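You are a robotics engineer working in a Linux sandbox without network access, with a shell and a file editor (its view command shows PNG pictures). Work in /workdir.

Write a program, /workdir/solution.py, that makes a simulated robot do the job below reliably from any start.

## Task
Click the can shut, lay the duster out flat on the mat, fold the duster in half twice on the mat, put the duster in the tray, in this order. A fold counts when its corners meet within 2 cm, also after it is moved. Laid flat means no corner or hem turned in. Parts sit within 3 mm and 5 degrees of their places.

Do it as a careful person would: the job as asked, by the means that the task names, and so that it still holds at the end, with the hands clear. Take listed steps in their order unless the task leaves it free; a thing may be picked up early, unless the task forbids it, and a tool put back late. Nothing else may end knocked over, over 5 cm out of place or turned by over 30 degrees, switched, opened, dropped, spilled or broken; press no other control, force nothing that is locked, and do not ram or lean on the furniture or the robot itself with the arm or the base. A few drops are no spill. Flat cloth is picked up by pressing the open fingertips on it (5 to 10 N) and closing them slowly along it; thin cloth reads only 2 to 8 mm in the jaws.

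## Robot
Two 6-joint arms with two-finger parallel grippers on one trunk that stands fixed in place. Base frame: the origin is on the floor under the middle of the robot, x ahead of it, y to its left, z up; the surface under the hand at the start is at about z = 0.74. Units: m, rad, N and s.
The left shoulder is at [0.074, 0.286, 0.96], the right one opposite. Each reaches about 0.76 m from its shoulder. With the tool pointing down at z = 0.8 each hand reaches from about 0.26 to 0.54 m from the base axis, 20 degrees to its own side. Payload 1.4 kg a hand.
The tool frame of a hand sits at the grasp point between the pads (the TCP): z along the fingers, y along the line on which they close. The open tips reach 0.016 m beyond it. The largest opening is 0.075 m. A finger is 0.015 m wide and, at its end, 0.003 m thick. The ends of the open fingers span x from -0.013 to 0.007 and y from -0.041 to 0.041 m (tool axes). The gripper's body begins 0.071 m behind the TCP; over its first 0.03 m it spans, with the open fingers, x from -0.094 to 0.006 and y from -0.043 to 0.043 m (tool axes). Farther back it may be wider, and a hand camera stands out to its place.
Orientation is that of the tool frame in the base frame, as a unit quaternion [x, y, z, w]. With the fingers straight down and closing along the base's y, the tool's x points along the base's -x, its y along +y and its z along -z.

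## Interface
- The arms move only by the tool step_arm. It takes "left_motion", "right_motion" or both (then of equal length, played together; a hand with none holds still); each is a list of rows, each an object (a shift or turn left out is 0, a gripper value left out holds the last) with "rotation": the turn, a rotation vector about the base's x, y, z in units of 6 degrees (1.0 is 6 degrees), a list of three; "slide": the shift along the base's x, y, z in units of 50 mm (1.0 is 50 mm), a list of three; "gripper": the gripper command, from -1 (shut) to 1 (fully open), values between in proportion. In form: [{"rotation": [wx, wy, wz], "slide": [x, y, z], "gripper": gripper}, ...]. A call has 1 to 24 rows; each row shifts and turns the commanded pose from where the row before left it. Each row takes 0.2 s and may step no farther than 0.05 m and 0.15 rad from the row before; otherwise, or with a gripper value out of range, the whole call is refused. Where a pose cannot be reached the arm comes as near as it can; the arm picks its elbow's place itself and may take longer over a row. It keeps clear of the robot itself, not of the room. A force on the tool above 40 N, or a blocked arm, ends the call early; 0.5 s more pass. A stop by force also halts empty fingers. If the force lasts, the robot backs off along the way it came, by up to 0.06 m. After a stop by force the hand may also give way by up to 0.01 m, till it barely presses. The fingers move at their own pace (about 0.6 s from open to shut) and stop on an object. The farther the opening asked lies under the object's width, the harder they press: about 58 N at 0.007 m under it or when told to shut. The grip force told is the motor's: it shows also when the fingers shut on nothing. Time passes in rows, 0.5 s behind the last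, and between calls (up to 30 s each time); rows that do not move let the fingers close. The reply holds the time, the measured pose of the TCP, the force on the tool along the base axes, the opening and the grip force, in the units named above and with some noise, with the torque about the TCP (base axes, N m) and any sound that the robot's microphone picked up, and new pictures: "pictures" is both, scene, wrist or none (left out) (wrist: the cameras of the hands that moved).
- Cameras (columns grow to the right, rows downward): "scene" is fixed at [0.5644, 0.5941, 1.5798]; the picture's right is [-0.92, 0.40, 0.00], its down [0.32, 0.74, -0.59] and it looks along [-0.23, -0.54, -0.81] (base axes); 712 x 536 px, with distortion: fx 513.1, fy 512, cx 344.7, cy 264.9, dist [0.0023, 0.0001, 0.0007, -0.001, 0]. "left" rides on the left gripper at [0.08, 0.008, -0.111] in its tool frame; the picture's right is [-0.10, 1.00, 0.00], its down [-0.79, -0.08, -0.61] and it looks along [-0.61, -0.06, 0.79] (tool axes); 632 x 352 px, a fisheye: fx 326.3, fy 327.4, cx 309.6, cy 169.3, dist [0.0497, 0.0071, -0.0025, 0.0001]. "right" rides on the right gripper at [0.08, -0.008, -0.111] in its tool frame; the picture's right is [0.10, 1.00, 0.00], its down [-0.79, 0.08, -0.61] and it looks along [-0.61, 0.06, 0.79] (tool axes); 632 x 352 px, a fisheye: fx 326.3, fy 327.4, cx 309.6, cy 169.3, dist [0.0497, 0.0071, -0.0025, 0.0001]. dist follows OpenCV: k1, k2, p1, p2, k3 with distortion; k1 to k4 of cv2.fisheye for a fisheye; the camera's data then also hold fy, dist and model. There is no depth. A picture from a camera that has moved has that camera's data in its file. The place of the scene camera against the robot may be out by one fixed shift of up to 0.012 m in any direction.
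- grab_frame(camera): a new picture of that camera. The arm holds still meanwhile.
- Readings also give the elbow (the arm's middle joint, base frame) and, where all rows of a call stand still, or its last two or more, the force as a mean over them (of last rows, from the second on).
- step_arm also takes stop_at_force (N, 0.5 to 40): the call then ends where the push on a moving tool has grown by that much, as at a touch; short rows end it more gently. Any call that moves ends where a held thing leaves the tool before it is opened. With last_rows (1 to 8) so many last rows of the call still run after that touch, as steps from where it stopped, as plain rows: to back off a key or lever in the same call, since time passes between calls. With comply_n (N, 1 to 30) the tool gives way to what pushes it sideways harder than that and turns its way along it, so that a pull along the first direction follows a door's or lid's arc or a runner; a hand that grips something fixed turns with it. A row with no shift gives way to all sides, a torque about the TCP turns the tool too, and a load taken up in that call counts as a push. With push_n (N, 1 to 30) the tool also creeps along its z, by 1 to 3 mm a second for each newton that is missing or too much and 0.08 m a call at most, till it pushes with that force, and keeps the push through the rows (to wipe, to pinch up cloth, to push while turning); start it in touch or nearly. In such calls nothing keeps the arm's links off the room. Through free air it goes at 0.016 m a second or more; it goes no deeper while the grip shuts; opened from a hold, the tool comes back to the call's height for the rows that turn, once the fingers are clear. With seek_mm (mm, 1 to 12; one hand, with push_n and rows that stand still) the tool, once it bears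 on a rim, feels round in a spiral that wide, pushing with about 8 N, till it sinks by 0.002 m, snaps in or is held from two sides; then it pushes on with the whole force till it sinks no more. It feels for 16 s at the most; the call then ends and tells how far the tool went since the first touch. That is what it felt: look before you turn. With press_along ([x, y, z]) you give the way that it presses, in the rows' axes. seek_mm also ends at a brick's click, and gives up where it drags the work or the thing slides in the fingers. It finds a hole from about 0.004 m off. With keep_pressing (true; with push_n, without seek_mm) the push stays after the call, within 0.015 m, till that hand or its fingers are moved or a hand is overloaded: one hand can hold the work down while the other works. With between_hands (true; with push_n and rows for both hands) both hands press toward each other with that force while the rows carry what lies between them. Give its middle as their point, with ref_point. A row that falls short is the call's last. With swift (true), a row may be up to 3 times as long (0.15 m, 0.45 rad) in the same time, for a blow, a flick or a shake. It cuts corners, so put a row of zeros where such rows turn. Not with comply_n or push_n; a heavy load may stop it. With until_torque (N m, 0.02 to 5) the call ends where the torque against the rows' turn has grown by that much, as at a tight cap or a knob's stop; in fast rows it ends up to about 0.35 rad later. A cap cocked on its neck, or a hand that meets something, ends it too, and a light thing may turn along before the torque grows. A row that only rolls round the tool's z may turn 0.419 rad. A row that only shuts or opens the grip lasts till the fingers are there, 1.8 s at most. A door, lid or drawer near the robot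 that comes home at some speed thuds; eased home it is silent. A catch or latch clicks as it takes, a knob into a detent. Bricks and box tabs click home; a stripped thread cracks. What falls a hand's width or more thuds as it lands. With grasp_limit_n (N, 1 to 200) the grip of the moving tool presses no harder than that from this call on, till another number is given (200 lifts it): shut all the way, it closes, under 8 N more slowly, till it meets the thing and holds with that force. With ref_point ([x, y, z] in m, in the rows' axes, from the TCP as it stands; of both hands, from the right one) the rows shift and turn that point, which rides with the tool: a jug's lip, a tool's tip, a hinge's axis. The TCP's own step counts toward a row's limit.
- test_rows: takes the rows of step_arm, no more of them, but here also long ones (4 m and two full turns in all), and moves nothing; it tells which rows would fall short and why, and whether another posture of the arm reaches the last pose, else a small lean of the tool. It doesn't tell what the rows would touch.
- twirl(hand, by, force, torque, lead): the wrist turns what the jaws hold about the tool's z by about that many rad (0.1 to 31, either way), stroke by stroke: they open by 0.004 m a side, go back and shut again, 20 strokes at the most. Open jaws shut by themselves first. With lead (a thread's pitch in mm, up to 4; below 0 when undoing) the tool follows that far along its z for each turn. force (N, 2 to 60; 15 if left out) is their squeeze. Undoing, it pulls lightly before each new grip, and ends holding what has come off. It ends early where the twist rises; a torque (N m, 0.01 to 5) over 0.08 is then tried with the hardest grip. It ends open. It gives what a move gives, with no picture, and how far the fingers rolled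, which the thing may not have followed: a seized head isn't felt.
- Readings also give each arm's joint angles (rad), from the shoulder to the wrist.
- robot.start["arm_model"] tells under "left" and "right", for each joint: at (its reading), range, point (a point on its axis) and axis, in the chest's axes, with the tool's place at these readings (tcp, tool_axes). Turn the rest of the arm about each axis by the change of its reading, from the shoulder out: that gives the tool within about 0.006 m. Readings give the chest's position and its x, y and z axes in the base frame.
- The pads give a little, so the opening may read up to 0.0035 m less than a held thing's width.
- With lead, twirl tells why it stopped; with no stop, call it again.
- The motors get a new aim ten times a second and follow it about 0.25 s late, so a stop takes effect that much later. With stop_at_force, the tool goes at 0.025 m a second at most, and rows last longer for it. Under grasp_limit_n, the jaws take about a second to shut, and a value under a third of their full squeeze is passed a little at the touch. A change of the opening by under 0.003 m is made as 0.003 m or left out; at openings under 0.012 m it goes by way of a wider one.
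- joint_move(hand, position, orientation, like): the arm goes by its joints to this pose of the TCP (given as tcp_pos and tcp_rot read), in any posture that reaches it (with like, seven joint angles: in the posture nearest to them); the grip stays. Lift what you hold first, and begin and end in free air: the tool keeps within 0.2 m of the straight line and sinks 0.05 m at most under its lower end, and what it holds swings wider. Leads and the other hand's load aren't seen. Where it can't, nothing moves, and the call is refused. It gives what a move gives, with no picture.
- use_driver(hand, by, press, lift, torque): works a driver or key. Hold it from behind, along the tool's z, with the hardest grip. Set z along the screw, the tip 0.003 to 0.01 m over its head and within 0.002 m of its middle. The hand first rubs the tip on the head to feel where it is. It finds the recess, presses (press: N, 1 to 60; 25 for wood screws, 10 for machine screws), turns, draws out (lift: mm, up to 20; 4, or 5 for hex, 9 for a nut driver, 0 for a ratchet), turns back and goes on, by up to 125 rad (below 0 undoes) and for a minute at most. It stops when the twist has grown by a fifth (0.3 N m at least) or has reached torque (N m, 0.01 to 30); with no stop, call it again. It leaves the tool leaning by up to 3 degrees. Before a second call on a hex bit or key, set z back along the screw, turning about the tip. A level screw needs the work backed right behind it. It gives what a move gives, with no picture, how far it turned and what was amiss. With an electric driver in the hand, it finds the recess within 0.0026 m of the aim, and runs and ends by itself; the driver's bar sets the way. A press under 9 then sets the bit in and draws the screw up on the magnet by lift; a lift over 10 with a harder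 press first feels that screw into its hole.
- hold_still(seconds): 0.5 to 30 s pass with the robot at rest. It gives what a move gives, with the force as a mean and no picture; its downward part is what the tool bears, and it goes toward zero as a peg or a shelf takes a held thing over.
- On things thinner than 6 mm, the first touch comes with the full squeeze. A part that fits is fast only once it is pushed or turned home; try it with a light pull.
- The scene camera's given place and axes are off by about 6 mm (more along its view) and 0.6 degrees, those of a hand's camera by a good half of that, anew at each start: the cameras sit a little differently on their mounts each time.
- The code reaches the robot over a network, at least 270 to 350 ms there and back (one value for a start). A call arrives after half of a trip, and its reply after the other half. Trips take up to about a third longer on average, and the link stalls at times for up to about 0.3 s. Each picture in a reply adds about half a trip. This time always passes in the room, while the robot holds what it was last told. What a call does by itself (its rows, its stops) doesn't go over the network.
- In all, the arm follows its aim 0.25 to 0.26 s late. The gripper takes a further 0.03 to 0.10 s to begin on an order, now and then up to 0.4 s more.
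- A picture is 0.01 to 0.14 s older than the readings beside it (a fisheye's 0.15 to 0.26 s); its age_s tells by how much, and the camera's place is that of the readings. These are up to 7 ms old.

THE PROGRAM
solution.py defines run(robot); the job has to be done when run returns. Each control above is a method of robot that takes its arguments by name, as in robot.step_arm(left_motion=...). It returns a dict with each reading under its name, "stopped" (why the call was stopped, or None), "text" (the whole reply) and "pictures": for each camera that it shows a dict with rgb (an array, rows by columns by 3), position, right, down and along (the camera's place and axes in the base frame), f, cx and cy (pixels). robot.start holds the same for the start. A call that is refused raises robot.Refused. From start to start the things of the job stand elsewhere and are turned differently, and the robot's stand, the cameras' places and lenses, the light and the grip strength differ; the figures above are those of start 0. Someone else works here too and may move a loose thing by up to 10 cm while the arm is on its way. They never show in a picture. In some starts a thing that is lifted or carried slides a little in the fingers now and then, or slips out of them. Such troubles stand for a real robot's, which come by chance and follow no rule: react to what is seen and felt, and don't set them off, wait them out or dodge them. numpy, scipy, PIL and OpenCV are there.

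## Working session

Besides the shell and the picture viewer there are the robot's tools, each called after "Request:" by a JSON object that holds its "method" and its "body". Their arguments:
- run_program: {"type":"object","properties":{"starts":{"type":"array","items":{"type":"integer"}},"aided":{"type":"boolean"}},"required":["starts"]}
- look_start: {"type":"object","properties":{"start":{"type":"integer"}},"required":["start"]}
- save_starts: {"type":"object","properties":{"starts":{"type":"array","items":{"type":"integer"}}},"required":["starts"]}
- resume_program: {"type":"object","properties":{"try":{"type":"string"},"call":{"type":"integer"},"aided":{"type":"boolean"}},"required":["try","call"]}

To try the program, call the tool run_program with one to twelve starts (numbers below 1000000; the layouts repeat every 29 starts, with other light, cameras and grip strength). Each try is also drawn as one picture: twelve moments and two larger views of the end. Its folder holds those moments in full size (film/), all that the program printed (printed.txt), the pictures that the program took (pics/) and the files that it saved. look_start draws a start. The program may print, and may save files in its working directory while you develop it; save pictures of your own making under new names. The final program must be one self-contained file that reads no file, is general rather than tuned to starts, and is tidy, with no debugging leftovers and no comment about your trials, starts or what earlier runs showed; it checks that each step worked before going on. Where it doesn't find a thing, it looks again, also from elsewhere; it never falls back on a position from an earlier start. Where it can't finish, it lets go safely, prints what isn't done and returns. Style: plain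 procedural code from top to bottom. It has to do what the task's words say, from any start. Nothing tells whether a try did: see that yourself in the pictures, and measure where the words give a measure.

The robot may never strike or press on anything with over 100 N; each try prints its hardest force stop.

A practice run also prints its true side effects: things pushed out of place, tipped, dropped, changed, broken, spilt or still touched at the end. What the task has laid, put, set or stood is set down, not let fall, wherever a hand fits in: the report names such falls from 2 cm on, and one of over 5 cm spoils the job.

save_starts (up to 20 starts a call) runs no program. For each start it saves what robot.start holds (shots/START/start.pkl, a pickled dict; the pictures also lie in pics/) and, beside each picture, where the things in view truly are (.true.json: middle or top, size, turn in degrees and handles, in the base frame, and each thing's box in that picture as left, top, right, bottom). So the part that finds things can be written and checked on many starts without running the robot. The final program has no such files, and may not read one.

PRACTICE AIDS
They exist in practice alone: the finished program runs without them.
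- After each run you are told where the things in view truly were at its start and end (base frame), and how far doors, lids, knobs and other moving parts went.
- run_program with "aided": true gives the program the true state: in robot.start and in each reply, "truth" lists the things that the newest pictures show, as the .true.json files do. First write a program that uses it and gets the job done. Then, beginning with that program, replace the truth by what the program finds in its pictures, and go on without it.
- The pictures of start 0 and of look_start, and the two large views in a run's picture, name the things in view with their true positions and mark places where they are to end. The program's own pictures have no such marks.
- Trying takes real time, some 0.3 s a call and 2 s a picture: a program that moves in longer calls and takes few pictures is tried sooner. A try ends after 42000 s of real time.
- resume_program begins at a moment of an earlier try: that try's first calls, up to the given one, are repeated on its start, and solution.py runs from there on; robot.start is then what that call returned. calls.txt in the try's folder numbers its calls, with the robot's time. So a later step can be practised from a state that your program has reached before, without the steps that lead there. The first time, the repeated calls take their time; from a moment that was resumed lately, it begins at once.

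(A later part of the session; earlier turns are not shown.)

```bash
cd /workdir/dev; cat cloth.py
```

```text
# ---------------------------------------------------------------- holding the duster

PRESS = {"push_n": 7, "press_along": [0, 0, -1]}
AWKWARD = 3.5
HANG = 0.345


def obstacles(hand):
    """Posts on the can, the tray and the other hand."""
    other = OTHER[hand]
    return np.vstack([ring(S["can"], 0.03, 0.045), tray_posts(*S["tray"]), hand_points(*pose(other), opening(other))])


def facing(hand, xy, yaw, lean=0, width=0.04):
    """The cheapest way to stand on a point with the fingers facing about along yaw: its cost and the hand's turn."""
    p, posts, best = above(xy, 0.0), obstacles(hand), (np.inf, None)
    for off in (0, 15, -15, 30, -30, 45, -45):
        if abs(off) / 30 < best[0]:
            R = posed(hand, p, yaw + off, lean)[1]
            cost = (abs(off) / 30 + 4 * (1 + R[2, 2]) + 30 * max(0, 0.2 - margin(hand, p, R))
                    + 300 * max(0, 0.015 - clearance(hand_points(p, R, width), posts)))
            best = min(best, (cost, R), key=lambda choice: choice[0])
    return best


def tilted(R, way, degrees):
    """The hand's turn with its side toward this way raised."""
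    return rot(np.radians(degrees) * np.r_[way[1], -way[0], 0]) @ R


def pinch(hand, xy, R, width=0.04, level=0.008):
    """Press the open fingertips down, close them slowly and lift a little."""
    if not lower(hand, above(xy, level), R, widths={hand: width}):
        return False
    press([hand], width, 5, **PRESS)
    z, roll = height(hand), np.degrees(pose(hand)[1][2, 1]); off = (pose(hand)[0][:2] - xy) @ R[:2, :2] * 1000 #dbg
    shut([hand], 6, **PRESS)
    S["pinched"] = pose(hand)[0][:2]
    move({hand: (above(aim(hand)[0], 0.02), R)}, 0.012, rest=1)
    print(" pinch %s %s w %.0f roll %.1f/%.1f lean %.0f off %.0f %.0f z %.1f up %.0f o %.1f" % (hand, sys._getframe(1).f_code.co_name, width * 1000, np.degrees(R[2, 1]), roll, np.degrees(np.arcsin(-R[2, 0])), *off, z * 1000, height(hand) * 1000, opening(hand) * 1000)) #dbg
    return holding([hand]) and opening(hand) > 0.0012


def take_corner(hand, corner, bite):
    """Pinch a corner this far in from its tip, after a close look at it; a miss is followed by another kind of bite."""
    for deeper, width, tilt in ((0, 0.058, 0), (0.003, 0.045, 0), (0.004, 0.06, 2), (0.006, 0.06, -2)):
        cost, R = facing(hand, corner["point"], corner["inward"], width=width)
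        if cost > AWKWARD:
            continue
        parts = duster_borders(hover(hand, corner["point"], R, 0.07, width), corner["point"], 0.1)
        corner = outermost(parts, corner["inward"] + 180, corner["point"], 0.04)
        if corner is None:
            return False
        if pinch(hand, corner["point"] + (bite + deeper) * direction(corner["inward"]), tilted(R, R[:, 1], tilt), width):
            return True
    return False


def take_tip(hand, tip, inward):
    """Creep up on a tip that stands out of the heap till the fingers catch its very end."""
    outward = -direction(inward)
    for distance in (0.14, 0.06):
        cost, R = facing(hand, tip + 0.01 * outward, inward, 20)
        if cost > AWKWARD:
            return False
        border, sure = duster_border(hover(hand, tip, R, distance), tip, 0.12, 0.012)
        near = border[sure & (np.linalg.norm(border - tip, axis=1) < 0.3 * distance)]
        if not len(near):
            return False
        tip = near[np.argmax(near @ outward)]
    ahead = unit(-R[:2, 0])
    if not lower(hand, above(tip - 0.014 * ahead, 0.004), R):
        return False
    for k in range(7):
        if shut([hand]) and opening(hand) > 0.0014:
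            print(" crept", k, opening(hand)) #dbg
            return True
        grip([hand], [0.04])
        settle({hand: (above(tip + (0.005 * k - 0.009) * ahead, 0.004), R)}, 0, 1)
    return False


def take_end(hand, corner):
    """Take a corner by its very tip, or else by a pinch."""
    return take_tip(hand, corner["point"], corner["inward"]) or take_corner(hand, corner, 0.004)


def take_patch(hand, xy, level):
    """Pinch up whatever lies on top at a point."""
    cost, R = facing(hand, xy, heading(xy - shoulder(hand)[:2]))
    travel({hand: (above(xy, 0.08), R)}, 0.1, {hand: 0.04})
    return cost < AWKWARD and pinch(hand, xy, R, level=level)


def side_by_side(middle, face, span, level, toe=35):
    """Poses for both hands, level and turned toward each other as far as their wrists allow."""
    poses = {}
    for hand, side in SIDE.items():
        p = above(middle + side * span / 2 * direction(face + 90), level)
        outward = heading(p - shoulder(hand))
        poses[hand] = reaching(hand, p, tool(np.clip(face - side * toe, outward - 100, outward + 100)))
    return poses


def sweep(start, face, span, stops, toe=35, **options):
    """Carry both hands side by side through stops: each a way ahead of the start and a height. True if both still hold."""
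    paths, last = {hand: [] for hand in HANDS}, {hand: aim(hand) for hand in HANDS}
    for ahead, level in stops:
        goals = side_by_side(start + ahead * direction(face), face, span, level, toe)
        rows = max(len(line(hand, last[hand], goals[hand], 0.025)) for hand in HANDS)
        for hand in HANDS:
            paths[hand] += line(hand, last[hand], goals[hand], rows=rows)
        last = goals
    play({hand: path + [None] * 2 for hand, path in paths.items()}, **options)
    return holding(HANDS)


def carry(hand, start, way, yaw, stops, **options):
    """Take one hand through stops: each a way from the start and a height."""
    path, last = [], aim(hand)
    for ahead, level in stops:
        goal = reaching(hand, *posed(hand, above(start + ahead * way, level), yaw))
        path, last = path + line(hand, last, goal, 0.018), goal
    return play({hand: path + [None] * 2}, **options)


def release(hands, width=0.016):
    grip(hands, [width] * 3)
    move({hand: reaching(hand, aim(hand)[0] - 0.06 * aim(hand)[1][:, 2], aim(hand)[1]) for hand in hands}, 0.015)


def stand(goals, width):
    """Bring the hands just over these poses, ready to press down."""
    travel({hand: (p + 0.035 * UP, R) for hand, (p, R) in goals.items()}, 0.08, {hand: width for hand in goals})
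    return settle({hand: (p + 0.025 * UP, R) for hand, (p, R) in goals.items()}, 0.004, loose=0.012)


def iron(hand, hem, outward):
    """Smooth the duster toward a place on its hem: one finger pins it down and the other strokes outward as the hand opens."""
    way, gaps = direction(outward), np.linspace(0, 0.072, 9)[1:]
    pin = above(hem - 0.066 * way, 0.003)
    yaw = heading(pin - shoulder(hand))
    if stand({hand: (pin, tilted(posed(hand, pin, yaw + wrap(outward + 90 - yaw, 180), most=40)[1], way, 3.5))}, 0) and press([hand], 0, 9, **PRESS):
        p, R = aim(hand)
        play({hand: [(p + np.r_[gap / 2 * way, 0.025 * gap], R) for gap in gaps] + [None]}, {hand: gaps}, **PRESS)
    move({hand: (above(pose(hand)[0], 0.06), aim(hand)[1])}, 0.02)


def spread(corners):
    """Undo the pinch at corners: stand astride the ridge that it left and open the fingers."""
    spots = {hand: c["point"] + 0.03 * direction(c["inward"]) for hand, c in corners.items()}
    turns = {hand: facing(hand, spots[hand], wrap(c["inward"], 180), width=0.05) for hand, c in corners.items()}
    goals = {hand: (above(spots[hand], 0.003), R) for hand, (cost, R) in turns.items() if cost < AWKWARD}
    if goals:
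        if stand(goals, 0.02):
            press(goals, 0.02, 9, **PRESS)
            grip(goals, [0.03, 0.04] + [0.05] * 4, **PRESS)
        shift(goals, 0.08 * UP, 0.02)


def set_down():
    """Lower what the hands still hold of the duster, let go of it and draw the hands back."""
    hands = [hand for hand in HANDS if holding([hand])]
    if hands:
        move({hand: reaching(hand, above(aim(hand)[0], 0.015), aim(hand)[1]) for hand in hands}, 0.025, rest=1)
        release(hands)
    park()


# ---------------------------------------------------------------- laying the duster flat

def near_edge():
    return max(S["mat"][0] - S["mat"][3] + 0.02, 0.245)


def between_hands():
    return (aim("left")[0] + aim("right")[0])[:2] / 2


def find_duster(level=0.003):
    """With the hands out of the way, the duster's outline from the scene picture, or else from a hand's camera."""
    set_down()
    centre, view = S["mat"][:2], look()
    can, score = find_disc(view, LID, S["can"], 0.15, 0.045)
    S["can"] = can if score > 0.35 else S["can"]
    border, sure = duster_border(view, centre + [0.02, 0], 0.48, level)
    for hand, spot in (("right", (0.05, -0.22)), ("left", (0, 0)), ("right", (0, -0.4)), ("left", (0, 0.3))):
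        if area_of(border) > 0.06 and sure.mean() > 0.5:
            break
        seen = duster_border(overlook(hand, centre + spot), centre + spot, 0.3, level)
        border, sure = max((border, sure), seen, key=lambda found: area_of(found[0]))
        park([hand])
    return border, sure


def take_two(four):
    """Take the two near corners of a duster that lies mostly open."""
    face = heading(four[3]["tip"] - four[0]["tip"]) - 90
    return abs(wrap(face)) < 40 and all(take_corner(hand, dict(corner, inward=face - 45 * SIDE[hand]), 0.004)
                                        for hand, corner in (("right", four[0]), ("left", four[3])))


def take_top(border, outward):
    """Take only the top layer of a folded duster, inside the corner that points this way; gives the hand, or None."""
    tip = border[np.argmax(border @ direction(outward))]
    for inside in (0.045, 0.07, 0.1):
        spot = tip - inside * direction(outward)
        hand = "right" if length(spot - shoulder("right")[:2]) < 0.52 else "left"
        if take_patch(hand, spot, 0.02):
            return hand
        park([hand])
    return None


def take_one(border, sure, attempt):
    """Take a corner that lies clear, else a tip of the heap or its middle; gives the hand, or None."""
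    middle = border.mean(0)
    corners = [(facing(hand, c["tip"], c["inward"])[0] + SIDE[hand] - 10 * min(c["hems"]), hand, c)
               for c in corners_of(border, sure) if c["clean"] and area_of(border) > 0.55 for hand in HANDS]
    for _, hand, corner in sorted(corners, key=lambda choice: choice[0])[:2]:
        if take_corner(hand, corner, 0.008):
            return hand
        park()
    hand = min(HANDS, key=lambda hand: length(middle - shoulder(hand)[:2]) + (0.12, 0.12, -0.02)[attempt % 3] * SIDE[hand])
    seen = duster_border(overlook(hand, middle, 0.2), middle, 0.19, 0.015)[0] if area_of(border) < 0.33 else border
    if area_of(seen) < 0.06:
        return None
    middle = (seen.min(0) + seen.max(0)) / 2
    for turn in np.roll([-135, 180, -90, 135], -attempt)[:3]:
        tip = seen[np.argmax(seen @ direction(turn * -SIDE[hand]))]
        if take_end(hand, {"point": tip, "inward": heading(middle - tip)}):
            return hand
    return hand if take_patch(hand, middle, 0.03) else None


def trail(hand, start, way, yaw, stops):
    """Let the duster hang from one hand, then draw it onto the mat so that its lowest point, a corner, trails behind."""
    if height(hand) < 0.2:
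        move({hand: reaching(hand, above(aim(hand)[0], 0.13), aim(hand)[1])}, 0.03)
        move({hand: posed(hand, above(aim(hand)[0], 0.2), heading(aim(hand)[0] - shoulder(hand)), 10, 60)}, 0.03)
    move({hand: posed(hand, above((start + aim(hand)[0][:2]) / 2, 0.42), yaw, 30, 70)}, 0.03)
    move({hand: posed(hand, above(start, 0.43), yaw, 30, 70)}, 0.03, rest=4)
    report(" hang") #dbg
    for along, level in stops:
        move({hand: posed(hand, above(start + along * direction(way), level), yaw, 20, 70)}, 0.025)
    return holding([hand])


def regrip(hand):
    """Lay the duster down away from the robot and take the corner that trails; gives the hand, or None."""
    start = np.array([0.3, min(S["mat"][1] - 0.05, 0.11)])
    trail(hand, start, 0, heading(start + [0.15, 0] - shoulder(hand)[:2]), [(0.0, 0.39), (0.08, 0.31), (0.25, 0.13), (0.3, 0.04)])
    tail = outermost([find_duster()], 180)
    print(" regrip", tail and (tail["tip"], round(tail["angle"]), tail["hems"])) #dbg
    for hand in ("right", "left"):
        if tail and take_end(hand, tail):
            return hand
        park([hand])
    return None


def take_hem(least):
    """Trail the duster from the right hand and, if it is long enough, take a hem near the trailing corner with the left."""
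    start = np.array([S["mat"][0] / 2 + 0.19, min(S["mat"][1] + 0.13, 0.265)])
    if not trail("right", start, -100, 70, [(0.0, 0.39), (0.1, 0.32), (0.31, 0.13)]):
        return False
    spot, held = start - [0, 0.01], pose("right")[0][:2]
    parts = duster_borders(hover("left", spot, posed("left", above(spot, 0.1), -80)[1], 0.17), spot, 0.19)
    tail = outermost(parts, 80)
    print(" tail", tail and (tail["tip"], round(tail["angle"]), tail["hems"], round(length(tail["point"] - held), 3))) #dbg
    if tail is None or length(tail["point"] - held) < least:
        return False
    side = 0 if tail["hems"][1] < 0.05 < tail["hems"][0] else 1
    border = np.vstack([border for border, _ in parts])
    spot = border[np.argmin(np.linalg.norm(border - tail["point"] - 0.06 * tail["ways"][side], axis=1))]
    inward = direction(heading(spot - tail["point"]) + (90, -90)[side])
    cost, R = facing("left", spot, heading(held - spot))
    if cost > AWKWARD:
        return False
    travel({"left": (above(spot + 0.012 * inward, 0.04), R)}, 0.06, {"left": 0.04})
    return any(pinch("left", spot + bite * inward, tilted(R, R[:, 1] * (R[:2, 1] @ inward), tilt))
               for bite, tilt in ((0.008, 3), (0.024, 0), (0.012, 5)))


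def take_neighbour():
    """Hang the duster between a corner and the far hem, lay the corner that hangs lowest on the mat and take it instead of the hem."""
    start = np.array([near_edge(), S["mat"][1]])
    sweep(start, 0, 0.26, [(0.06, 0.2)], 60)
    sweep(start, 0, 0.3, [(0.0, 0.27)], 60)
    if not sweep(start, 0, 0.3, [(0.0, 0.24), (0.1, 0.17), (0.27, 0.05)], 50):
        return False
    move({"left": reaching("left", aim("left")[0] - 0.03 * UP, aim("left")[1])}, 0.015, rest=1)
    grip(["left"], [0.02, 0.04, 0.04])
    spot, held = start + [0.07, 0], pose("right")[0][:2]
    corner = outermost(duster_borders(hover("left", spot, posed("left", above(spot, 0.1), -30)[1], 0.16), spot, 0.19), 170)
    print(" next", corner and (corner["tip"], round(corner["angle"]), corner["hems"], round(length(corner["tip"] - held), 3))); report(" wedge") #dbg
    return corner is not None and length(corner["point"] - held) > 0.17 and take_corner("left", corner, 0.008)


def open_out(hand):
    """From any hold on the duster, work on till the hands hold two neighbouring corners."""
    for least in (0.27, 0.27, 0.26, 0.2):
        if hand == "right" and take_hem(least) and take_neighbour():
            return True
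        park([OTHER[hand]])
        hand = holding([hand]) and regrip(hand)
        if not hand:
            break
    return False


def leave_corners(right, left):
    """Let go of the duster and, if it lies open, undo the pinch at these two of its four corners."""
    border, _ = find_duster()
    if area_of(border) > 0.8:
        four, _ = four_corners(border)
        spread({"right": four[right], "left": four[left]})


def lay_out(span):
    """Let the duster hang from two corners far out, then draw it flat onto the mat toward the robot."""
    start = np.array([max(S["mat"][0] - S["mat"][3] + 0.032, 0.262), S["mat"][1] + 0.005])
    far = next((ahead for ahead in np.arange(0.38, 0.28, -0.01)
                if min(margin(hand, *goal) for hand, goal in side_by_side(start + [ahead, 0], 0, span, 0.3).items()) > 0.15), 0.28)
    sweep(between_hands(), 0, span - 0.025, [(0.03, 0.15)])
    if sweep(start, 0, span - 0.01, [(far - 0.27, 0.32)]):
        sweep(start, 0, span, [(far, 0.3), (far - 0.01, 0.25), (far - 0.15, 0.17), (0.13, 0.095)])
        sweep(start, 0, span + 0.018, [(0.06, 0.04), (0.0, 0.012)])
    leave_corners(0, 3)


def turn_over(span):
    """Let the duster hang from two corners and draw it flat away from the robot, so that its other face is up."""
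    start = np.array([0.27, S["mat"][1]])
    if sweep(between_hands(), 0, span, [(0.06, 0.15), (0.08, HANG)]):
        sweep(start, 0, span, [(0.0, HANG)])
        sweep(start, 0, span, [(0.0, 0.26), (0.08, 0.18)])
        sweep(start, 0, span + 0.018, [(0.23, 0.08), (0.3, 0.035), (0.34, 0.012)], 60)
    leave_corners(1, 2)


def best_side(four, sides, stuck):
    """The side to hang the duster from, counted from the near one: it has true corners, and the duster is short across it."""
    faults = [abs(sides[k] - HEM + 0.007) + 0.5 * (sides[k - 1] + sides[k - 3])
              + sum(0.0003 * min(abs(c["angle"] - 90), 40) for c in (four[k - 1], four[k])) for k in range(4)]
    print(" faults", (np.array(faults) - 0.29) * 1000) #dbg
    return int(np.argmin(np.add(faults, [0.2 if stuck else -0.02, 0.008, 1, 0])))


def steer(four, by, diagonal):
    """Press on the corners of a diagonal and steer the duster to the mat's middle, turning it by this angle and pulling it taut."""
    right, left = four[diagonal]["point"], four[diagonal + 2]["point"]
    middle, goal = (right + left) / 2, np.array([max(S["mat"][0] - 0.03, 0.394), S["mat"][1]])
    radius, paths = length(left - right) / 2 - 0.045, {hand: [] for hand in HANDS}
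    for t in np.linspace(0, 1, 5 + 4 * int(abs(by) / 25)):
        for hand, side in SIDE.items():
            spot = middle + t * (goal - middle) + side * radius * direction(heading(left - right) + t * by)
            paths[hand].append(reaching(hand, above(spot, 0.0), tool((t - 0.5) * by - 15 * side)))
    going = stand({hand: paths[hand][0] for hand in HANDS}, 0) and press(HANDS, 0, 10, **PRESS)
    for k in range(1, len(paths["left"]), 4):
        going = going and play({hand: [(np.r_[p[:2], aim(hand)[0][2]], R) for p, R in paths[hand][k:k + 4]] for hand in HANDS}, **PRESS)
    ends = {hand: goal + side * (radius + 0.012) * direction(heading(left - right) + by) for hand, side in SIDE.items()}
    for _ in range(2):
        lag = {hand: np.clip(ends[hand] - pose(hand)[0][:2], -0.02, 0.02) for hand in HANDS}
        going = going and move({hand: (aim(hand)[0] + np.r_[lag[hand], 0], aim(hand)[1]) for hand in HANDS}, 0.006, rest=1, **PRESS)
    move({hand: (np.r_[pose(hand)[0][:2], aim(hand)[0][2]], aim(hand)[1]) for hand in HANDS}, 0.02)
    shift(HANDS, 0.08 * UP, 0.02)


def turned_in(border):
    """The corners that an open duster lacks, by number: where its outline ends there, and which way the tip should point."""
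    (middle, _, turn), ears = cv2.minAreaRect(border.astype(np.float32)), {}
    for k, corner in enumerate(four_corners(border)[0]):
        outward = wrap(turn, 90) - 135 + 90 * k
        reach = ((border - middle) @ direction(outward)).max()
        if corner["blunt"] > 0.008 or corner["angle"] > 110 or reach < 0.184:
            ears[k] = middle + reach * direction(outward), outward
    return ears


def diagonals(four):
    return [four[k + 2]["point"] - four[k]["point"] for k in (0, 1)]


def lies_flat(border, least):
    """Whether an outline is that of the whole duster, with no corner or hem turned in."""
    four, sides = four_corners(border)
    if four: print("flat? %.3f" % area_of(border), sides, np.array([*map(length, diagonals(four))]), [(round(c["angle"]), round(c["blunt"] * 1000)) for c in four], "%.3f" % beyond_mat(border)); report(" truly t=%.0f" % S["reply"]["time"]) #dbg
    return (area_of(border) > least and sides.min() > 0.26 and min(map(length, diagonals(four))) > 0.385
            and (area_of(border) > least + 0.025 or not turned_in(border)))


def well_placed(border, over):
    """Whether an outline lies square on the mat, give or take this much, where both hands can take its near corners."""
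    right, _, _, left = (corner["point"] for corner in four_corners(border)[0])
    return beyond_mat(border) < over and min(right[0], left[0]) > 0.232 and abs(heading(left - right) - 90) < 25


def smooth(turned):
    """If the duster lies open, pull it taut along its diagonals and stroke out corners that are turned in. Gives its outline."""
    (border, sure), diagonal, strokes = find_duster(), None, [0] * 4
    for turn in range(4):
        if area_of(border) < (0.8, 0.82, 0.87, 0.9)[turn] or (lies_flat(border, 0.945 - 0.005 * turn) and well_placed(border, 0.004)):
            break
        four, _ = four_corners(border)
        stroking = turn % 2 != turned or area_of(border) > 0.94
        ears = {k: ear for k, ear in turned_in(border).items() if stroking and strokes[k] < 2}
        print(" side", "".join("e%d" % k for k in ears) or "s") #dbg
        for k, (end, outward) in ears.items():
            iron(HANDS[k < 2], end + (0.012, 0.026)[strokes[k]] * direction(outward), outward)
            park([HANDS[k < 2]])
            strokes[k] += 1
        if not ears:
            diagonal = int(np.argmin([*map(length, diagonals(four))])) if diagonal is None else 1 - diagonal
            steer(four, 90 - heading(sum(diagonals(four))), diagonal)
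        border, sure = find_duster()
    return border, sure


def lay_flat():
    """Work the duster open till it lies flat on the mat within both hands' reach; gives its corners, or None."""
    passes, before, near_misses, tucked_under, doubled = 0, 0.0, 0, False, S.pop("doubled", None)
    for attempt in range(12):
        if S["reply"]["time"] > LIMIT: return None #dbg
        (border, sure), tucked_under = smooth(tucked_under), False
        if not len(border):
            continue
        (four, sides), area = four_corners(border), area_of(border)
        if lies_flat(border, max(0.895, 0.925 - 0.01 * near_misses)) and well_placed(border, 0.012):
            return four
        near_misses += area > 0.895
        if area > min(0.56 + 0.07 * passes, 0.8) and sides.max() > 0.25:
            side = best_side(four, sides, area < before + 0.3 * (0.95 - before))
            by = wrap(90 - heading(four[side - 1]["tip"] - four[side]["tip"]))
            tucked_under = area > 0.82 and bool({1, 2} & {(k - side) % 4 for k in turned_in(border)})
            print(" side", "NRFL"[side] + "O" * tucked_under, round(by)) #dbg
            if abs(by) > 30 or min(four[0]["point"][0], four[3]["point"][0]) < 0.232:
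                steer(four, np.clip(by, -100, 100), int(by < -20))
                four, sides = four_corners(find_duster()[0])
                report(" turned") #dbg
            passes, before, doubled = passes + 1, 0.0 if side or tucked_under else area, None
            if 0.18 < sides[0] < 0.33 and take_two(four):
                (turn_over if tucked_under else lay_out)(np.clip(sides[0], 0.245, 0.265))
        else:
            in_tray = length(border.mean(0) - S["tray"][0]) < 0.08
            hand = take_top(border, doubled or -135) if doubled or in_tray else take_one(border, sure, attempt)
            passes, before, doubled = 0, 0.0, None
            if hand and open_out(hand):
                lay_out(0.258)
                doubled = 135
    return None
```

```bash
cd /workdir/dev; cat fold.py main.py
```

```text
# ---------------------------------------------------------------- folding

MEET = 0.02
STRIP = 0.286


def hem_ends(view, ends, yaw):
    """A hem's two corners, found near where they are expected, and the place on the hem midway between them."""
    middle = np.mean(ends, axis=0)
    parts = duster_borders(view, middle, 0.19)
    found = [outermost(parts, heading(tip - middle - HEM / 2 * direction(yaw)), tip, 0.035) for tip in ends]
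    print(" ends", [c and (round(c["angle"]), round(c["blunt"] * 1000)) for c in found]) #dbg
    ends = np.array([corner["tip"] if corner else tip for corner, tip in zip(found, ends)])
    middle = ends.mean(0)
    hem = outermost(parts, yaw + 180, middle, 0.02)
    return ends, middle + ((hem["point"] - middle) @ direction(yaw) if hem else 0) * direction(yaw)


def take_side(hand, near, far):
    """Pinch a side hem midway between its corners; if they then lie unequally far from the fingers, smooth it and pinch anew."""
    along, ends, back = unit(far - near), (near, far), 0.003
    yaw = heading(along) - 90 * SIDE[hand]
    for attempt, (inside, width) in enumerate(((0.006, 0.046), (0.008, 0.046), (0.006, 0.048), (0.014, 0.056))):
        spot = np.mean(ends, axis=0)
        view = hover(hand, spot + 0.03 * direction(yaw), posed(hand, above(spot, 0.12), yaw)[1], 0.13)
        ends, spot = hem_ends(view, ends, yaw)
        t = side_truth(view, hand, "side", spot, yaw) #dbg
        spot = spot + inside * direction(yaw) - back * along
        R = posed(hand, above(spot, 0), yaw)[1]
        travel({hand: (above(spot, 0.04), R)}, 0.08, {hand: width})
        if pinch(hand, spot, R, width):
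            shift([hand], 0.01 * UP, rest=2, pictures="wrist")
            drawn, _ = hem_ends(hand_view(hand), ends + width / 2 * np.array([along, -along]), yaw)
            surplus = 2 * (pose(hand)[0][:2] - drawn.mean(0)) @ along
            u = side_truth(views(False)[hand], hand, "drawn", pose(hand)[0][:2], yaw); print(" middle %s got %.0f surplus %.0f:%.0f" % (hand[0], (S["pinched"] - t) @ along * 1000, surplus * 1000, 2000 * (pose(hand)[0][:2] - u) @ along)) #dbg
            if abs(surplus + 0.004) < 0.011 + 0.003 * attempt:
                return True
            back = 0.003 + np.clip(surplus / 8, -0.004, 0.004)
            move({hand: (above(aim(hand)[0], 0.008), R)}, 0.012)
            press([hand], 0, 5, **PRESS)
            grip([hand], width * np.array([0.2, 0.4, 0.6, 0.8, 1, 1, 1]), **PRESS)
    return False


def check_corner(hand, corner, inward, level):
    """Look closely at a folded corner; gives its tip and how far apart its layers end."""
    spot = corner + 0.03 * direction(inward)
    view = hover(hand, spot, posed(hand, above(spot, 0.08), inward)[1], 0.072 + level)
    keep_view(view, hand, sys._getframe(1).f_code.co_name, *layer_gap(view, corner, inward, level), inward, level) #dbg
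    return layer_gap(view, corner, inward, level)


def corners_meet(four):
    """Whether the duster's own four corners meet on the mat; one that is rolled back gets two strokes and a second look."""
    inward = heading(four[2]["tip"] - four[0]["tip"])
    corner, gap = check_corner("right", four[0]["tip"], inward, 0.007)
    if gap > S["meet"]:
        park(["right"])
        for back in (0.05, 0.012):
            iron("left", corner + back * direction(inward), inward + 180)
        park(["left"])
        gap = check_corner("right", corner, inward, 0.007)[1]
    return gap < MEET + 0.002


def lay_strip(start, span, step):
    """Let the doubled duster hang from both hands and draw it flat away from the robot, the left hand ending a step higher."""
    k = V.get("drag", 0.02)
    sweep(start, 0, span, [(-0.05 - k, 0.2)], 90)
    sweep(start, 0, span, [(-0.045 - k, 0.165), (0.015 - k, 0.115), (0.09 - k, 0.05), (0.125, step + 0.016)], 90)
    goals = {hand: (p + (step * (hand == "left") + 0.014 * length(R[:2, 2])) * UP, R)
             for hand, (p, R) in side_by_side(start + [0.13, 0], 0, span - step / 4, 0.009, 90).items()}
    move(goals, 0.012, rest=3)
    return settle(goals, 0.003, 1, loose=0.015) and holding(HANDS)


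def fold_once(four):
    """Lift the duster by the middles of its side hems and lay it doubled on the mat; then shift its left end onto the tray's rim."""
    if not (take_side("right", four[0]["tip"], four[1]["tip"]) and take_side("left", four[3]["tip"], four[2]["tip"])):
        set_down()
        steer(four, 90, 0)
        return None
    span = min(length((pose("left")[0] - pose("right")[0])[:2]), HEM - 0.016) - 0.003
    on_rim = S["tray"][0] + [-0.078, 0.034 - TRAY_INSIDE / 2 - STRIP / 2]
    sweep(between_hands(), 0, span, [(0.0, 0.06), (0.0, 0.2)], 90)
    if not lay_strip(np.array([on_rim[0], S["mat"][1]]), span, 0.0):
        return None
    pairs("onmat") #dbg
    sweep(between_hands(), 0, span, [(-0.02, 0.06), (-0.09, 0.2)], 90)
    if not lay_strip(on_rim, span, TRAY_HEIGHT - 0.004):
        return None
    shift(HANDS, 0.002 * UP, widths={hand: 0.016 for hand in HANDS}, rest=3)
    move({hand: reaching(hand, aim(hand)[0] + [0.036, 0, 0.002], aim(hand)[1]) for hand in HANDS}, 0.008, rest=1)
    release(HANDS)
    park()
    S["doubled"] = -135
    pairs("released") #dbg
    gap = check_corner("right", on_rim + [0.012, -STRIP / 2], 45, 0.003)[1]
    park(["right"])
    return on_rim + [0.084, -0.015] if gap < MEET + 0.004 else None


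def find_end(spot, inward, level):
    """Look at an end of the folded duster from above; gives its right and left corners, seen from outside."""
    view = hover("left", spot - [0.035, 0], posed("left", above(spot, 0.1), 0)[1], 0.13, OPEN)
    ends = []
    for side in (-1, 1):
        near = spot + side * HEM / 4 * direction(inward + 90)
        tips = [c["tip"] for c in corners_in(view, spot, 0.14, level) if abs(wrap(c["inward"] - inward + 45 * side)) < 30
                and 55 < c["angle"] < 125 and max(c["hems"]) > 0.02 and length(c["tip"] - near) < 0.035]
        ends.append(min(tips, key=lambda tip: tip @ direction(inward - 45 * side), default=near))
        print(" end", len(tips), ends[-1], ends[-1] - near) #dbg
    film("left", "end") #dbg
    return ends


def draw_back(hand, spot, by):
    """Press on the duster and slide it so far to the right."""
    if stand({hand: posed(hand, above(spot, 0.003), -90)}, 0.05) and press([hand], 0.05, 9, **PRESS):
        goal = pose(hand)[0] - [0, by, 0]
        for _ in range(3):
            shift([hand], (goal - pose(hand)[0]) * [1, 1, 0], 0.005, rest=1, **PRESS)
    move({hand: (np.r_[pose(hand)[0][:2], aim(hand)[0][2]], aim(hand)[1])}, 0.02)
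    shift([hand], 0.06 * UP, 0.02)


def leaning(hand, tip, yaw, way, lean):
    """A pose with the fingers slanting along a hem, and leaning back from the way across it by as much of lean as the arm can."""
    return easiest(hand, tip, (tilted(tool(yaw, V.get("pitch", 25)), way, share * lean) for share in np.arange(1, 0, -0.08)))


def take_faces(hand, spot, way):
    """Lean over the tray, pass one finger under the hem that stands over its rim, raise it and shut on both layers."""
    p, R = leaning(hand, above(spot, TRAY_HEIGHT + 0.003), heading(way) + 90, way, 58)
    width, back = 0.044, np.r_[-0.026 * way, 0]
    under = above(spot, 0.011) - width / 2 * R[:, 1]
    travel({hand: (under + back + 0.025 * UP, R)}, 0.1, {hand: width})
    move({hand: (under + back + 0.004 * UP, R)}, 0.01, rest=1)
    settle({hand: (under + back, R)}, 0.003)
    shift([hand], -back, 0.008, rest=1)
    film(hand, "astride") #dbg
    goal = aim(hand)[0] + p - pose(hand)[0], aim(hand)[1]
    play({hand: line(hand, aim(hand), goal, rows=4) + [None]}, {hand: [width, 0.036, 0.026, 0.016]})
    settle({hand: (p, R)})
    if shut([hand], 2) and opening(hand) > 0.0015:
        print(" faces o %.1f" % (opening(hand) * 1000)); film(hand, "shut") #dbg
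        return True
    print(" faces MISS o %.1f" % (opening(hand) * 1000)) #dbg
    release([hand], width)
    return False


def fold_again(middle):
    """Take the strip's left end by its faces, carry it over and lay it on the right end."""
    hand, right, left = "left", middle - [0, STRIP / 2], middle + [0, STRIP / 2]
    b, a = find_end(right, 90, 0.004)
    print(" faces over %.0f" % ((a[1] - right[1]) * 1000)) #dbg
    if a[1] - right[1] > 0.003:
        draw_back(hand, a + [0.065, 0.045], a[1] - right[1])
        pairs("drawn") #dbg
        b, a = find_end(right, 90, 0.004)
    for bite in (0.016, 0.018, 0.02):
        d, c = find_end(left, -90, 0.027)
        d = a + STRIP * unit(d - a)
        if take_faces(hand, d + [V.get("along", 0.035), -bite], direction(-90)):
            break
    else:
        return False
    start, way = pose(hand)[0][:2], unit(a - d)
    far, path = (d + a - 2 * start) @ way + 0.002, [aim(hand)]
    for ahead, level, lean in ((0.01, 0.055, 40), (0.05, 0.075, 20), (0.11, 0.075, 0), (far - 0.06, 0.055, -30), (far - 0.015, 0.025, -38)):
        path += line(hand, path[-1], leaning(hand, above(start + ahead * way, level), 2 * heading(way) + 180, way, lean), 0.018)
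    play({hand: path + [None] * 2})
    settle({hand: (above(start + far * way, 0.014), aim(hand)[1])}, 0.002, 2)
    film(hand, "coming"); pairs("coming") #dbg
    carried = holding([hand])
    grip([hand], [0.014] * 3)
    p, R = aim(hand)
    move({hand: reaching(hand, p + np.r_[0.025 * way, 0.008], R)}, 0.008)
    move({hand: reaching(hand, p + np.r_[0.025 * way, 0.06], tilted(R, way, 30))})
    film(hand, "free"); pairs("free") #dbg
    return carried


def square_corners(border, face=0.0):
    """An outline's corners if it is that of the duster folded twice, else None."""
    print("square? %.3f" % area_of(border), np.array(cv2.minAreaRect(border.astype(np.float32))[1]) if len(border) else [0]); pairs(" truly") #dbg
    if 0.21 < area_of(border) < 0.3 and all(0.13 < side < 0.18 for side in cv2.minAreaRect(border.astype(np.float32))[1]):
        return four_corners(border, face)[0]
    return None


def scoop(hand, spot, yaw, width):
    """One finger pins the layers down; the other slides along the mat and pushes their edge up into a ridge against it."""
    way, push = direction(yaw - 90), dict(PRESS, push_n=9.5)
    middle = spot + (width / 2 - 0.006) * way
    upright = posed(hand, above(middle, 0), yaw, most=40)[1]

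    def astride(gap):
        return tilted(upright, way, np.degrees(0.0024 / max(gap + 0.003, 0.025)) + 1.1)

    travel({hand: (above(middle - 0.006 * way, 0.046), astride(width))}, 0.06, {hand: width})
    if not (lower(hand, above(middle, 0.011), astride(width)) and press([hand], width, 7, **push)):
        return False
    film(hand, "r%.1f" % np.degrees(pose(hand)[1][2, 1])); trace = ["slid %.0f" % (length(middle - pose(hand)[0][:2]) * 1000)] #dbg
    middle = pose(hand)[0][:2]
    for gap in np.linspace(width, 0, 6)[1:]:
        ahead = middle + (width - max(gap, 0.006)) / 2 * way - pose(hand)[0][:2]
        goal = aim(hand)[0] + np.r_[ahead, 0], astride(gap) @ pose(hand)[1].T @ aim(hand)[1]
        if not play({hand: line(hand, aim(hand), goal, rows=2)}, {hand: [gap + width / 10, gap]}, **push):
            grip([hand], [opening(hand)] * 4, **push)
            trace.append("STOP") #dbg
    shut([hand], 1)
    print(" scoop", *trace, "o %.1f" % (opening(hand) * 1000)); film(hand, "o%.1f" % (opening(hand) * 1000)) #dbg
    return holding([hand])


def stow(four, attempt):
    """Take the folded duster by its closed corner, where all layers pull alike, and draw it along its diagonal into the tray."""
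    hand, width = "left", (0.047, 0.052, 0.047)[attempt]
    face, spot = heading(four[2]["tip"] - four[0]["tip"]), four[2]["point"]
    if not move_tray(lambda tray: (spot + 0.2 * direction(face), face - 37), np.zeros((0, 3)), 0.02):
        return False
    view = hover(hand, spot + 0.02 * direction(face - 90), posed(hand, above(spot, 0), face - 90, most=40)[1], 0.08)
    corner = outermost(duster_borders(view, spot, 0.1, 0.005), face, spot, 0.04)
    if corner is None or not scoop(hand, corner["point"], face - 90, width):
        return False
    pairs("scooped") #dbg
    if opening(hand) < (0.0028, 0.0024, 0.0015)[attempt]:
        release([hand], 0.04)
        return False
    start, goal = pose(hand)[0][:2], S["tray"][0] + 0.07 * direction(wrap(S["tray"][1], 90) + 45)
    far, way, high = length(goal - start), unit(goal - start), V.get("high", 0.06)
    carry(hand, start, way, face - 90, [(0.0, 0.03), (0.01, 0.05), (0.09, high), (far - 0.065, high)])
    pairs("rim") #dbg
    if not holding([hand]):
        return False
    carry(hand, start, way, face - 90, [(far - 0.025, 0.04), (far, 0.01)])
    release([hand], 0.04)
    return True


def lies_in_tray():
    """Whether the duster lies in the tray as a small square whose corners meet."""
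    set_down()
    middle, turn = S["tray"]
    four = square_corners(duster_border(overlook("left", middle, 0.2), middle, 0.19, 0.01)[0], turn)
    return (four is not None and length((four[0]["tip"] + four[2]["tip"]) / 2 - middle) < 0.035
            and check_corner("left", four[0]["tip"], heading(four[2]["tip"] - four[0]["tip"]), 0.012)[1] < S["meet"])


# ---------------------------------------------------------------- the job

STEPS = ("click the can shut", "lay the duster out flat", "fold the duster in half twice", "put the duster in the tray")


def fold_and_stow():
    """One go at the duster, from however it lies. The number of steps that are done is kept up to date."""
    S["done"], four = 1, lay_flat()
    mark("flat %s" % bool(four)) #dbg
    if four is None:
        return
    S["done"] = 2
    clear_mat()
    strip = fold_once(four)
    mark("once") #dbg
    if strip is None or not fold_again(strip):
        return
    for attempt in range(3):
        four = square_corners(find_duster()[0])
        if four is None or not corners_meet(four):
            S["done"] = 2
            return
        S["done"], four = 3, square_corners(find_duster()[0]) or four
        mark("twice") #dbg
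        if stow(four, attempt):
            mark("stowed") #dbg
            S["done"] = 4 if lies_in_tray() else 2
            return


def do_job():
    if not (survey() and close_can()):
        return
    mark("can") #dbg
    S["done"] = 1
    for attempt in range(10):
        S["meet"] = 0.0185
        if S["reply"]["time"] > LIMIT: break #dbg
        slide_can()
        park()
        clear_mat()
        mark("tray") #dbg
        if "tray" in S:
            fold_and_stow()
        set_down()
        if S["done"] == len(STEPS):
            break
    if "tray_home" in S and not move_tray(lambda tray: S["tray_home"], np.zeros((0, 3)), 0.015):
        print("The tray is not back where it stood.")
    pairs("home") #dbg


def run(robot):
    begin(robot)
    setup() #dbg
    try:
        do_job()
    except robot.Refused as refusal:
        print("The robot refused a move:", refusal)
        for hand in HANDS:
            restart(hand)
        if S["done"] == 0 and "lid_from" in S:
            put_lid_down("right")
        set_down()
    missing = STEPS[S["done"]:]
    print("Not done: " + ", ".join(missing) + "." if missing else "The job is done.")
```

```bash
cd /workdir/dev; sed -n 355,478p core.py; cat e51.py e72.py m.sh m2.sh; cat tipv.py
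```

```text
def camera_pose(view, e=None):
    """The camera's true place and axes."""
    if e is None:
        e = view["basis"] @ S["error"][view["name"]]
    E = rot(e[:3])
    return view["pivot"] + e[3:] + E @ (view["position"] - view["pivot"]), E @ view["axes"]


def project(view, points):
    place, axes = camera_pose(view)
    return pixels_of(view, (np.asarray(points, float).reshape(-1, 3) - place) @ axes)


def on_plane(view, pixels, level=0.0):
    """Where pixels lie on a level plane at this height over the table."""
    place, axes = camera_pose(view)
    d = rays(view, pixels) @ axes.T
    return place[:2] + d[:, :2] * ((TABLE + level - place[2]) / np.minimum(d[:, 2], -0.02))[:, None]


def sample(image, pixels):
    q = np.asarray(pixels, np.float32)
    flat = q.reshape(len(q), -1, 2)
    return cv2.remap(image, flat, None, cv2.INTER_LINEAR, borderMode=cv2.BORDER_REPLICATE).reshape(q.shape[:-1] + image.shape[2:])


def make_view(name, reply, picture):
    """A picture with what is needed to place it, in white-balanced log colours."""
    view = dict(picture, name=name, position=np.array(picture["position"], float))
    u, _, vt = np.linalg.svd(np.array([picture["right"], picture["down"], picture["along"]], float).T)
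    view["axes"] = u @ vt
    if name == "scene":
        view["pivot"], view["basis"] = view["position"], np.diag([0.01] * 3 + [0.01] * 3)
    else:
        view["pivot"], view["tool"] = read_pose(name, reply)
        view["basis"], view["opening"] = error_basis(name, view["pivot"], view["tool"]), reply[name + "_opening"]
    x = cv2.GaussianBlur(picture["rgb"].astype(np.float32), (0, 0), 0.8) + 4
    top = x.max(2)
    pale = (x.min(2) > 0.75 * top) & (top > np.percentile(top, 60)) & (top < 250)
    if name not in S["white"] and pale.sum() > 2000:
        S["white"][name] = np.median(x[pale], axis=0)
    white = S["white"].get(name, np.ones(3, np.float32))
    view["log"] = np.log(x * (white.mean() / white)).astype(np.float32)
    return view


def colour(log, name):
    r, g, b = log.transpose(2, 0, 1)
    if name == "green":
        return (g - r > 0.3) & (g - b > 0.08)
    if name == "greenish":
        return (g - r > 0.08) & (g - b > 0.06)
    if name == "wax":
        return (r - b > 0.2) & (r - g > -0.05) & (r - g < 0.6) & (g - b > 0.12)
    if name == "blue":
        return (b - r > 0.55) & (b - g > 0.35)
    return (r - b > 0.33) & ((r - g > 0.03) | (r > 5.45)) & (r - g < 0.6) & (g - b > 0.17)


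def overhead(view, centre, half, level, cell):
    """The picture spread on a level plane: the places of the cells, their colours and which of them it covers."""
    steps = np.arange(-half, half, cell)
    grid = np.stack(np.meshgrid(steps, steps, indexing="ij"), -1) + centre[:2]
    pixels = project(view, np.c_[grid.reshape(-1, 2), np.full(len(steps) ** 2, TABLE + level)]).reshape(grid.shape)
    return grid, sample(view["log"], pixels), np.all((pixels > 1) & (pixels < np.array(view["log"].shape[1::-1]) - 2), axis=-1)


def blobs(mask, smallest):
    """The connected parts of a mask, largest first."""
    count, labels, stats, _ = cv2.connectedComponentsWithStats(mask.astype(np.uint8))
    return [labels == i for i in np.argsort(-stats[1:, 4]) + 1 if stats[i, 4] >= smallest]


def tidy(mask, size=3):
    return cv2.morphologyEx(mask.astype(np.uint8), cv2.MORPH_OPEN, np.ones((size, size), np.uint8)) > 0


def outline(mask):
    """Border pixels of a mask, and the outward direction at each."""
    contours, _ = cv2.findContours(mask.astype(np.uint8), cv2.RETR_LIST, cv2.CHAIN_APPROX_NONE)
    if not contours:
        return np.zeros((0, 2)), np.zeros((0, 2))
    p = np.vstack(contours)[:, 0]
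    soft = cv2.GaussianBlur(mask.astype(np.float32), (0, 0), 2.5)
    n = -np.c_[cv2.Sobel(soft, -1, 1, 0)[p[:, 1], p[:, 0]], cv2.Sobel(soft, -1, 0, 1)[p[:, 1], p[:, 0]]]
    inside = (p.min(1) > 5) & (p[:, 0] < mask.shape[1] - 6) & (p[:, 1] < mask.shape[0] - 6)
    return p[inside].astype(float), (n / (np.linalg.norm(n, axis=1, keepdims=True) + 1e-9))[inside]


def table_border(view, mask):
    """Exact pixels of a dark mask's border where the pale table lies behind it."""
    p, n = outline(mask)
    if not len(p):
        return p
    t = np.arange(-3, 5.1, 0.5)
    r, g, b = sample(view["log"], p[:, None] + n[:, None] * t[:, None]).transpose(2, 0, 1)
    good = (np.abs(r - g)[:, -1] < 0.1) & (np.abs(b - g)[:, -1] < 0.12) & (r[:, -1] - r[:, 0] > 0.7)
    v = np.exp(r)
    share = np.clip((v[:, -1:] - v) / (v[:, -1:] - v[:, :1] + 1e-6), 0, 1)
    return (p + n * (t[0] - 0.25 + 0.5 * share.sum(1))[:, None])[good]


# ---------------------------------------------------------------- calibration on the mat's edges

def mat_corners(mat=None):
    x, y, turn, a, b = S["mat"] if mat is None else mat
    return np.array([[a, b], [-a, b], [-a, -b], [a, -b]]) @ rot([0, 0, turn])[:2, :2].T + [x, y]


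def mat_pixels(view):
    parts = blobs(tidy(colour(view["log"], "green"), 5), 600)
    if not parts:
        return np.zeros((0, 2))
    return table_border(view, np.any([m for m in parts if m.sum() > 0.2 * parts[0].sum()], axis=0))


def edge_misfit(view, x, sides=None):
    """Pixel distances from the seen mat edge to the model; x is the camera's error, then the mat."""
    place, axes = camera_pose(view, x[:6])
    d = view["edge"] @ axes.T
    a = np.c_[mat_corners(x[6:]), np.full(4, TABLE)] - place
    b = np.roll(a, -1, axis=0)
V={}; LIMIT=650
def setup(): V.update(high=0.055,drag=(0.0,0.025)[startno()%2]); print(V)
def run(robot):
    P=pop_queue(); print(P); V.update(P); restore(robot, P["run"]); park(); S["tray"]=search_tray()
    globals()["pairs"]=rel; rel("start")
    fold_again(S["tray"][0] + [0.006, OVERHANG - TRAY_INSIDE / 2 - STRIP / 2]); park(); rel("end")
#!/bin/bash
cd /workdir/dev; ./mk.sh core.py things.py can.py tray.py see.py cloth.py fold.py main.py dbg.py "$@"
python3 und.py
#!/bin/bash
cd /workdir/dev; ./mk.sh core.py things.py can.py tray.py see.py cloth.py fold.py main.py dbg2.py
python3 und.py
import json,glob,pickle,sys,re
exec(open('/workdir/solution.py').read().split('import time, pickle, os')[0])
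ims=[]
def view_at(r,l):
    m=re.search(r' r \[\s*(-?\d+)\s+(-?\d+)\s+(-?\d+)\].* y(-?\d+) p(-?\d+)',l); v=[float(x) for x in m.groups()]
    R=tool(v[3],v[4]); p,Q=to_read('right',above(np.array(v[:2])/1000,v[2]/1000),R); cam=p+Q@[0.08,-0.008,-0.111]
    fs=sorted(glob.glob(r+'/pics/*_right.json'))[:40]; f=min(fs,key=lambda f:length(np.array(json.load(open(f))['position'])-cam))
    pic=dict(json.load(open(f)),rgb=cv2.imread(f[:-4]+'png')[...,::-1])
    return make_view('right',{'right_tcp_pos':p,'right_tcp_rot':Rotation.from_matrix(Q).as_quat(),'right_opening':0.075},pic),np.array(v[:3])/1000,R
for name in sys.argv[1:]:
    r='/workdir/runs/'+name; S.update(pickle.load(open(r+'/state.pkl','rb')))
    L=open(r+'/log.txt').read().split('\n'); j=[k for k,l in enumerate(L) if 'lower<pinch' in l or 'lower<take_tip' in l][0]
    back=2 if 'pinch' in L[j] else 1
    for l,dist in zip(L[j-back-1:j-back+1],(0.14,0.06)):
        v,p,R=view_at(r,l); tip=(p+dist*R[:,2]-0.5*max(0,dist-0.06)*R[:,0])[:2]
        im=v['rgb'][...,::-1].copy(); b,s=duster_border(v,tip,0.12,0.012)
        for q,k in zip(project(v,np.c_[b,np.full(len(b),TABLE+0.012)]),s): cv2.circle(im,tuple(q.astype(int)),1,(0,160,0) if k else (0,0,255),-1)
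        cv2.circle(im,tuple(project(v,above(tip,0.012))[0].astype(int)),4,(255,0,0),1)
        im=im[::-1,::-1][40:330,130:510].copy(); cv2.putText(im,name[-3:]+' %.0f'%(1000*np.linalg.norm(b[s]-tip,axis=1).min()),(4,16),0,0.55,(0,0,255),2); ims.append(im)
    print(name,margin('right',above(tip-0.014*unit(-R[:2,0]),0.004),R))
while len(ims)%4: ims.append(ims[0]*0)
cv2.imwrite('/workdir/tmp/a.png',np.vstack([np.hstack(ims[i:i+4]) for i in range(0,len(ims),4)]))
```

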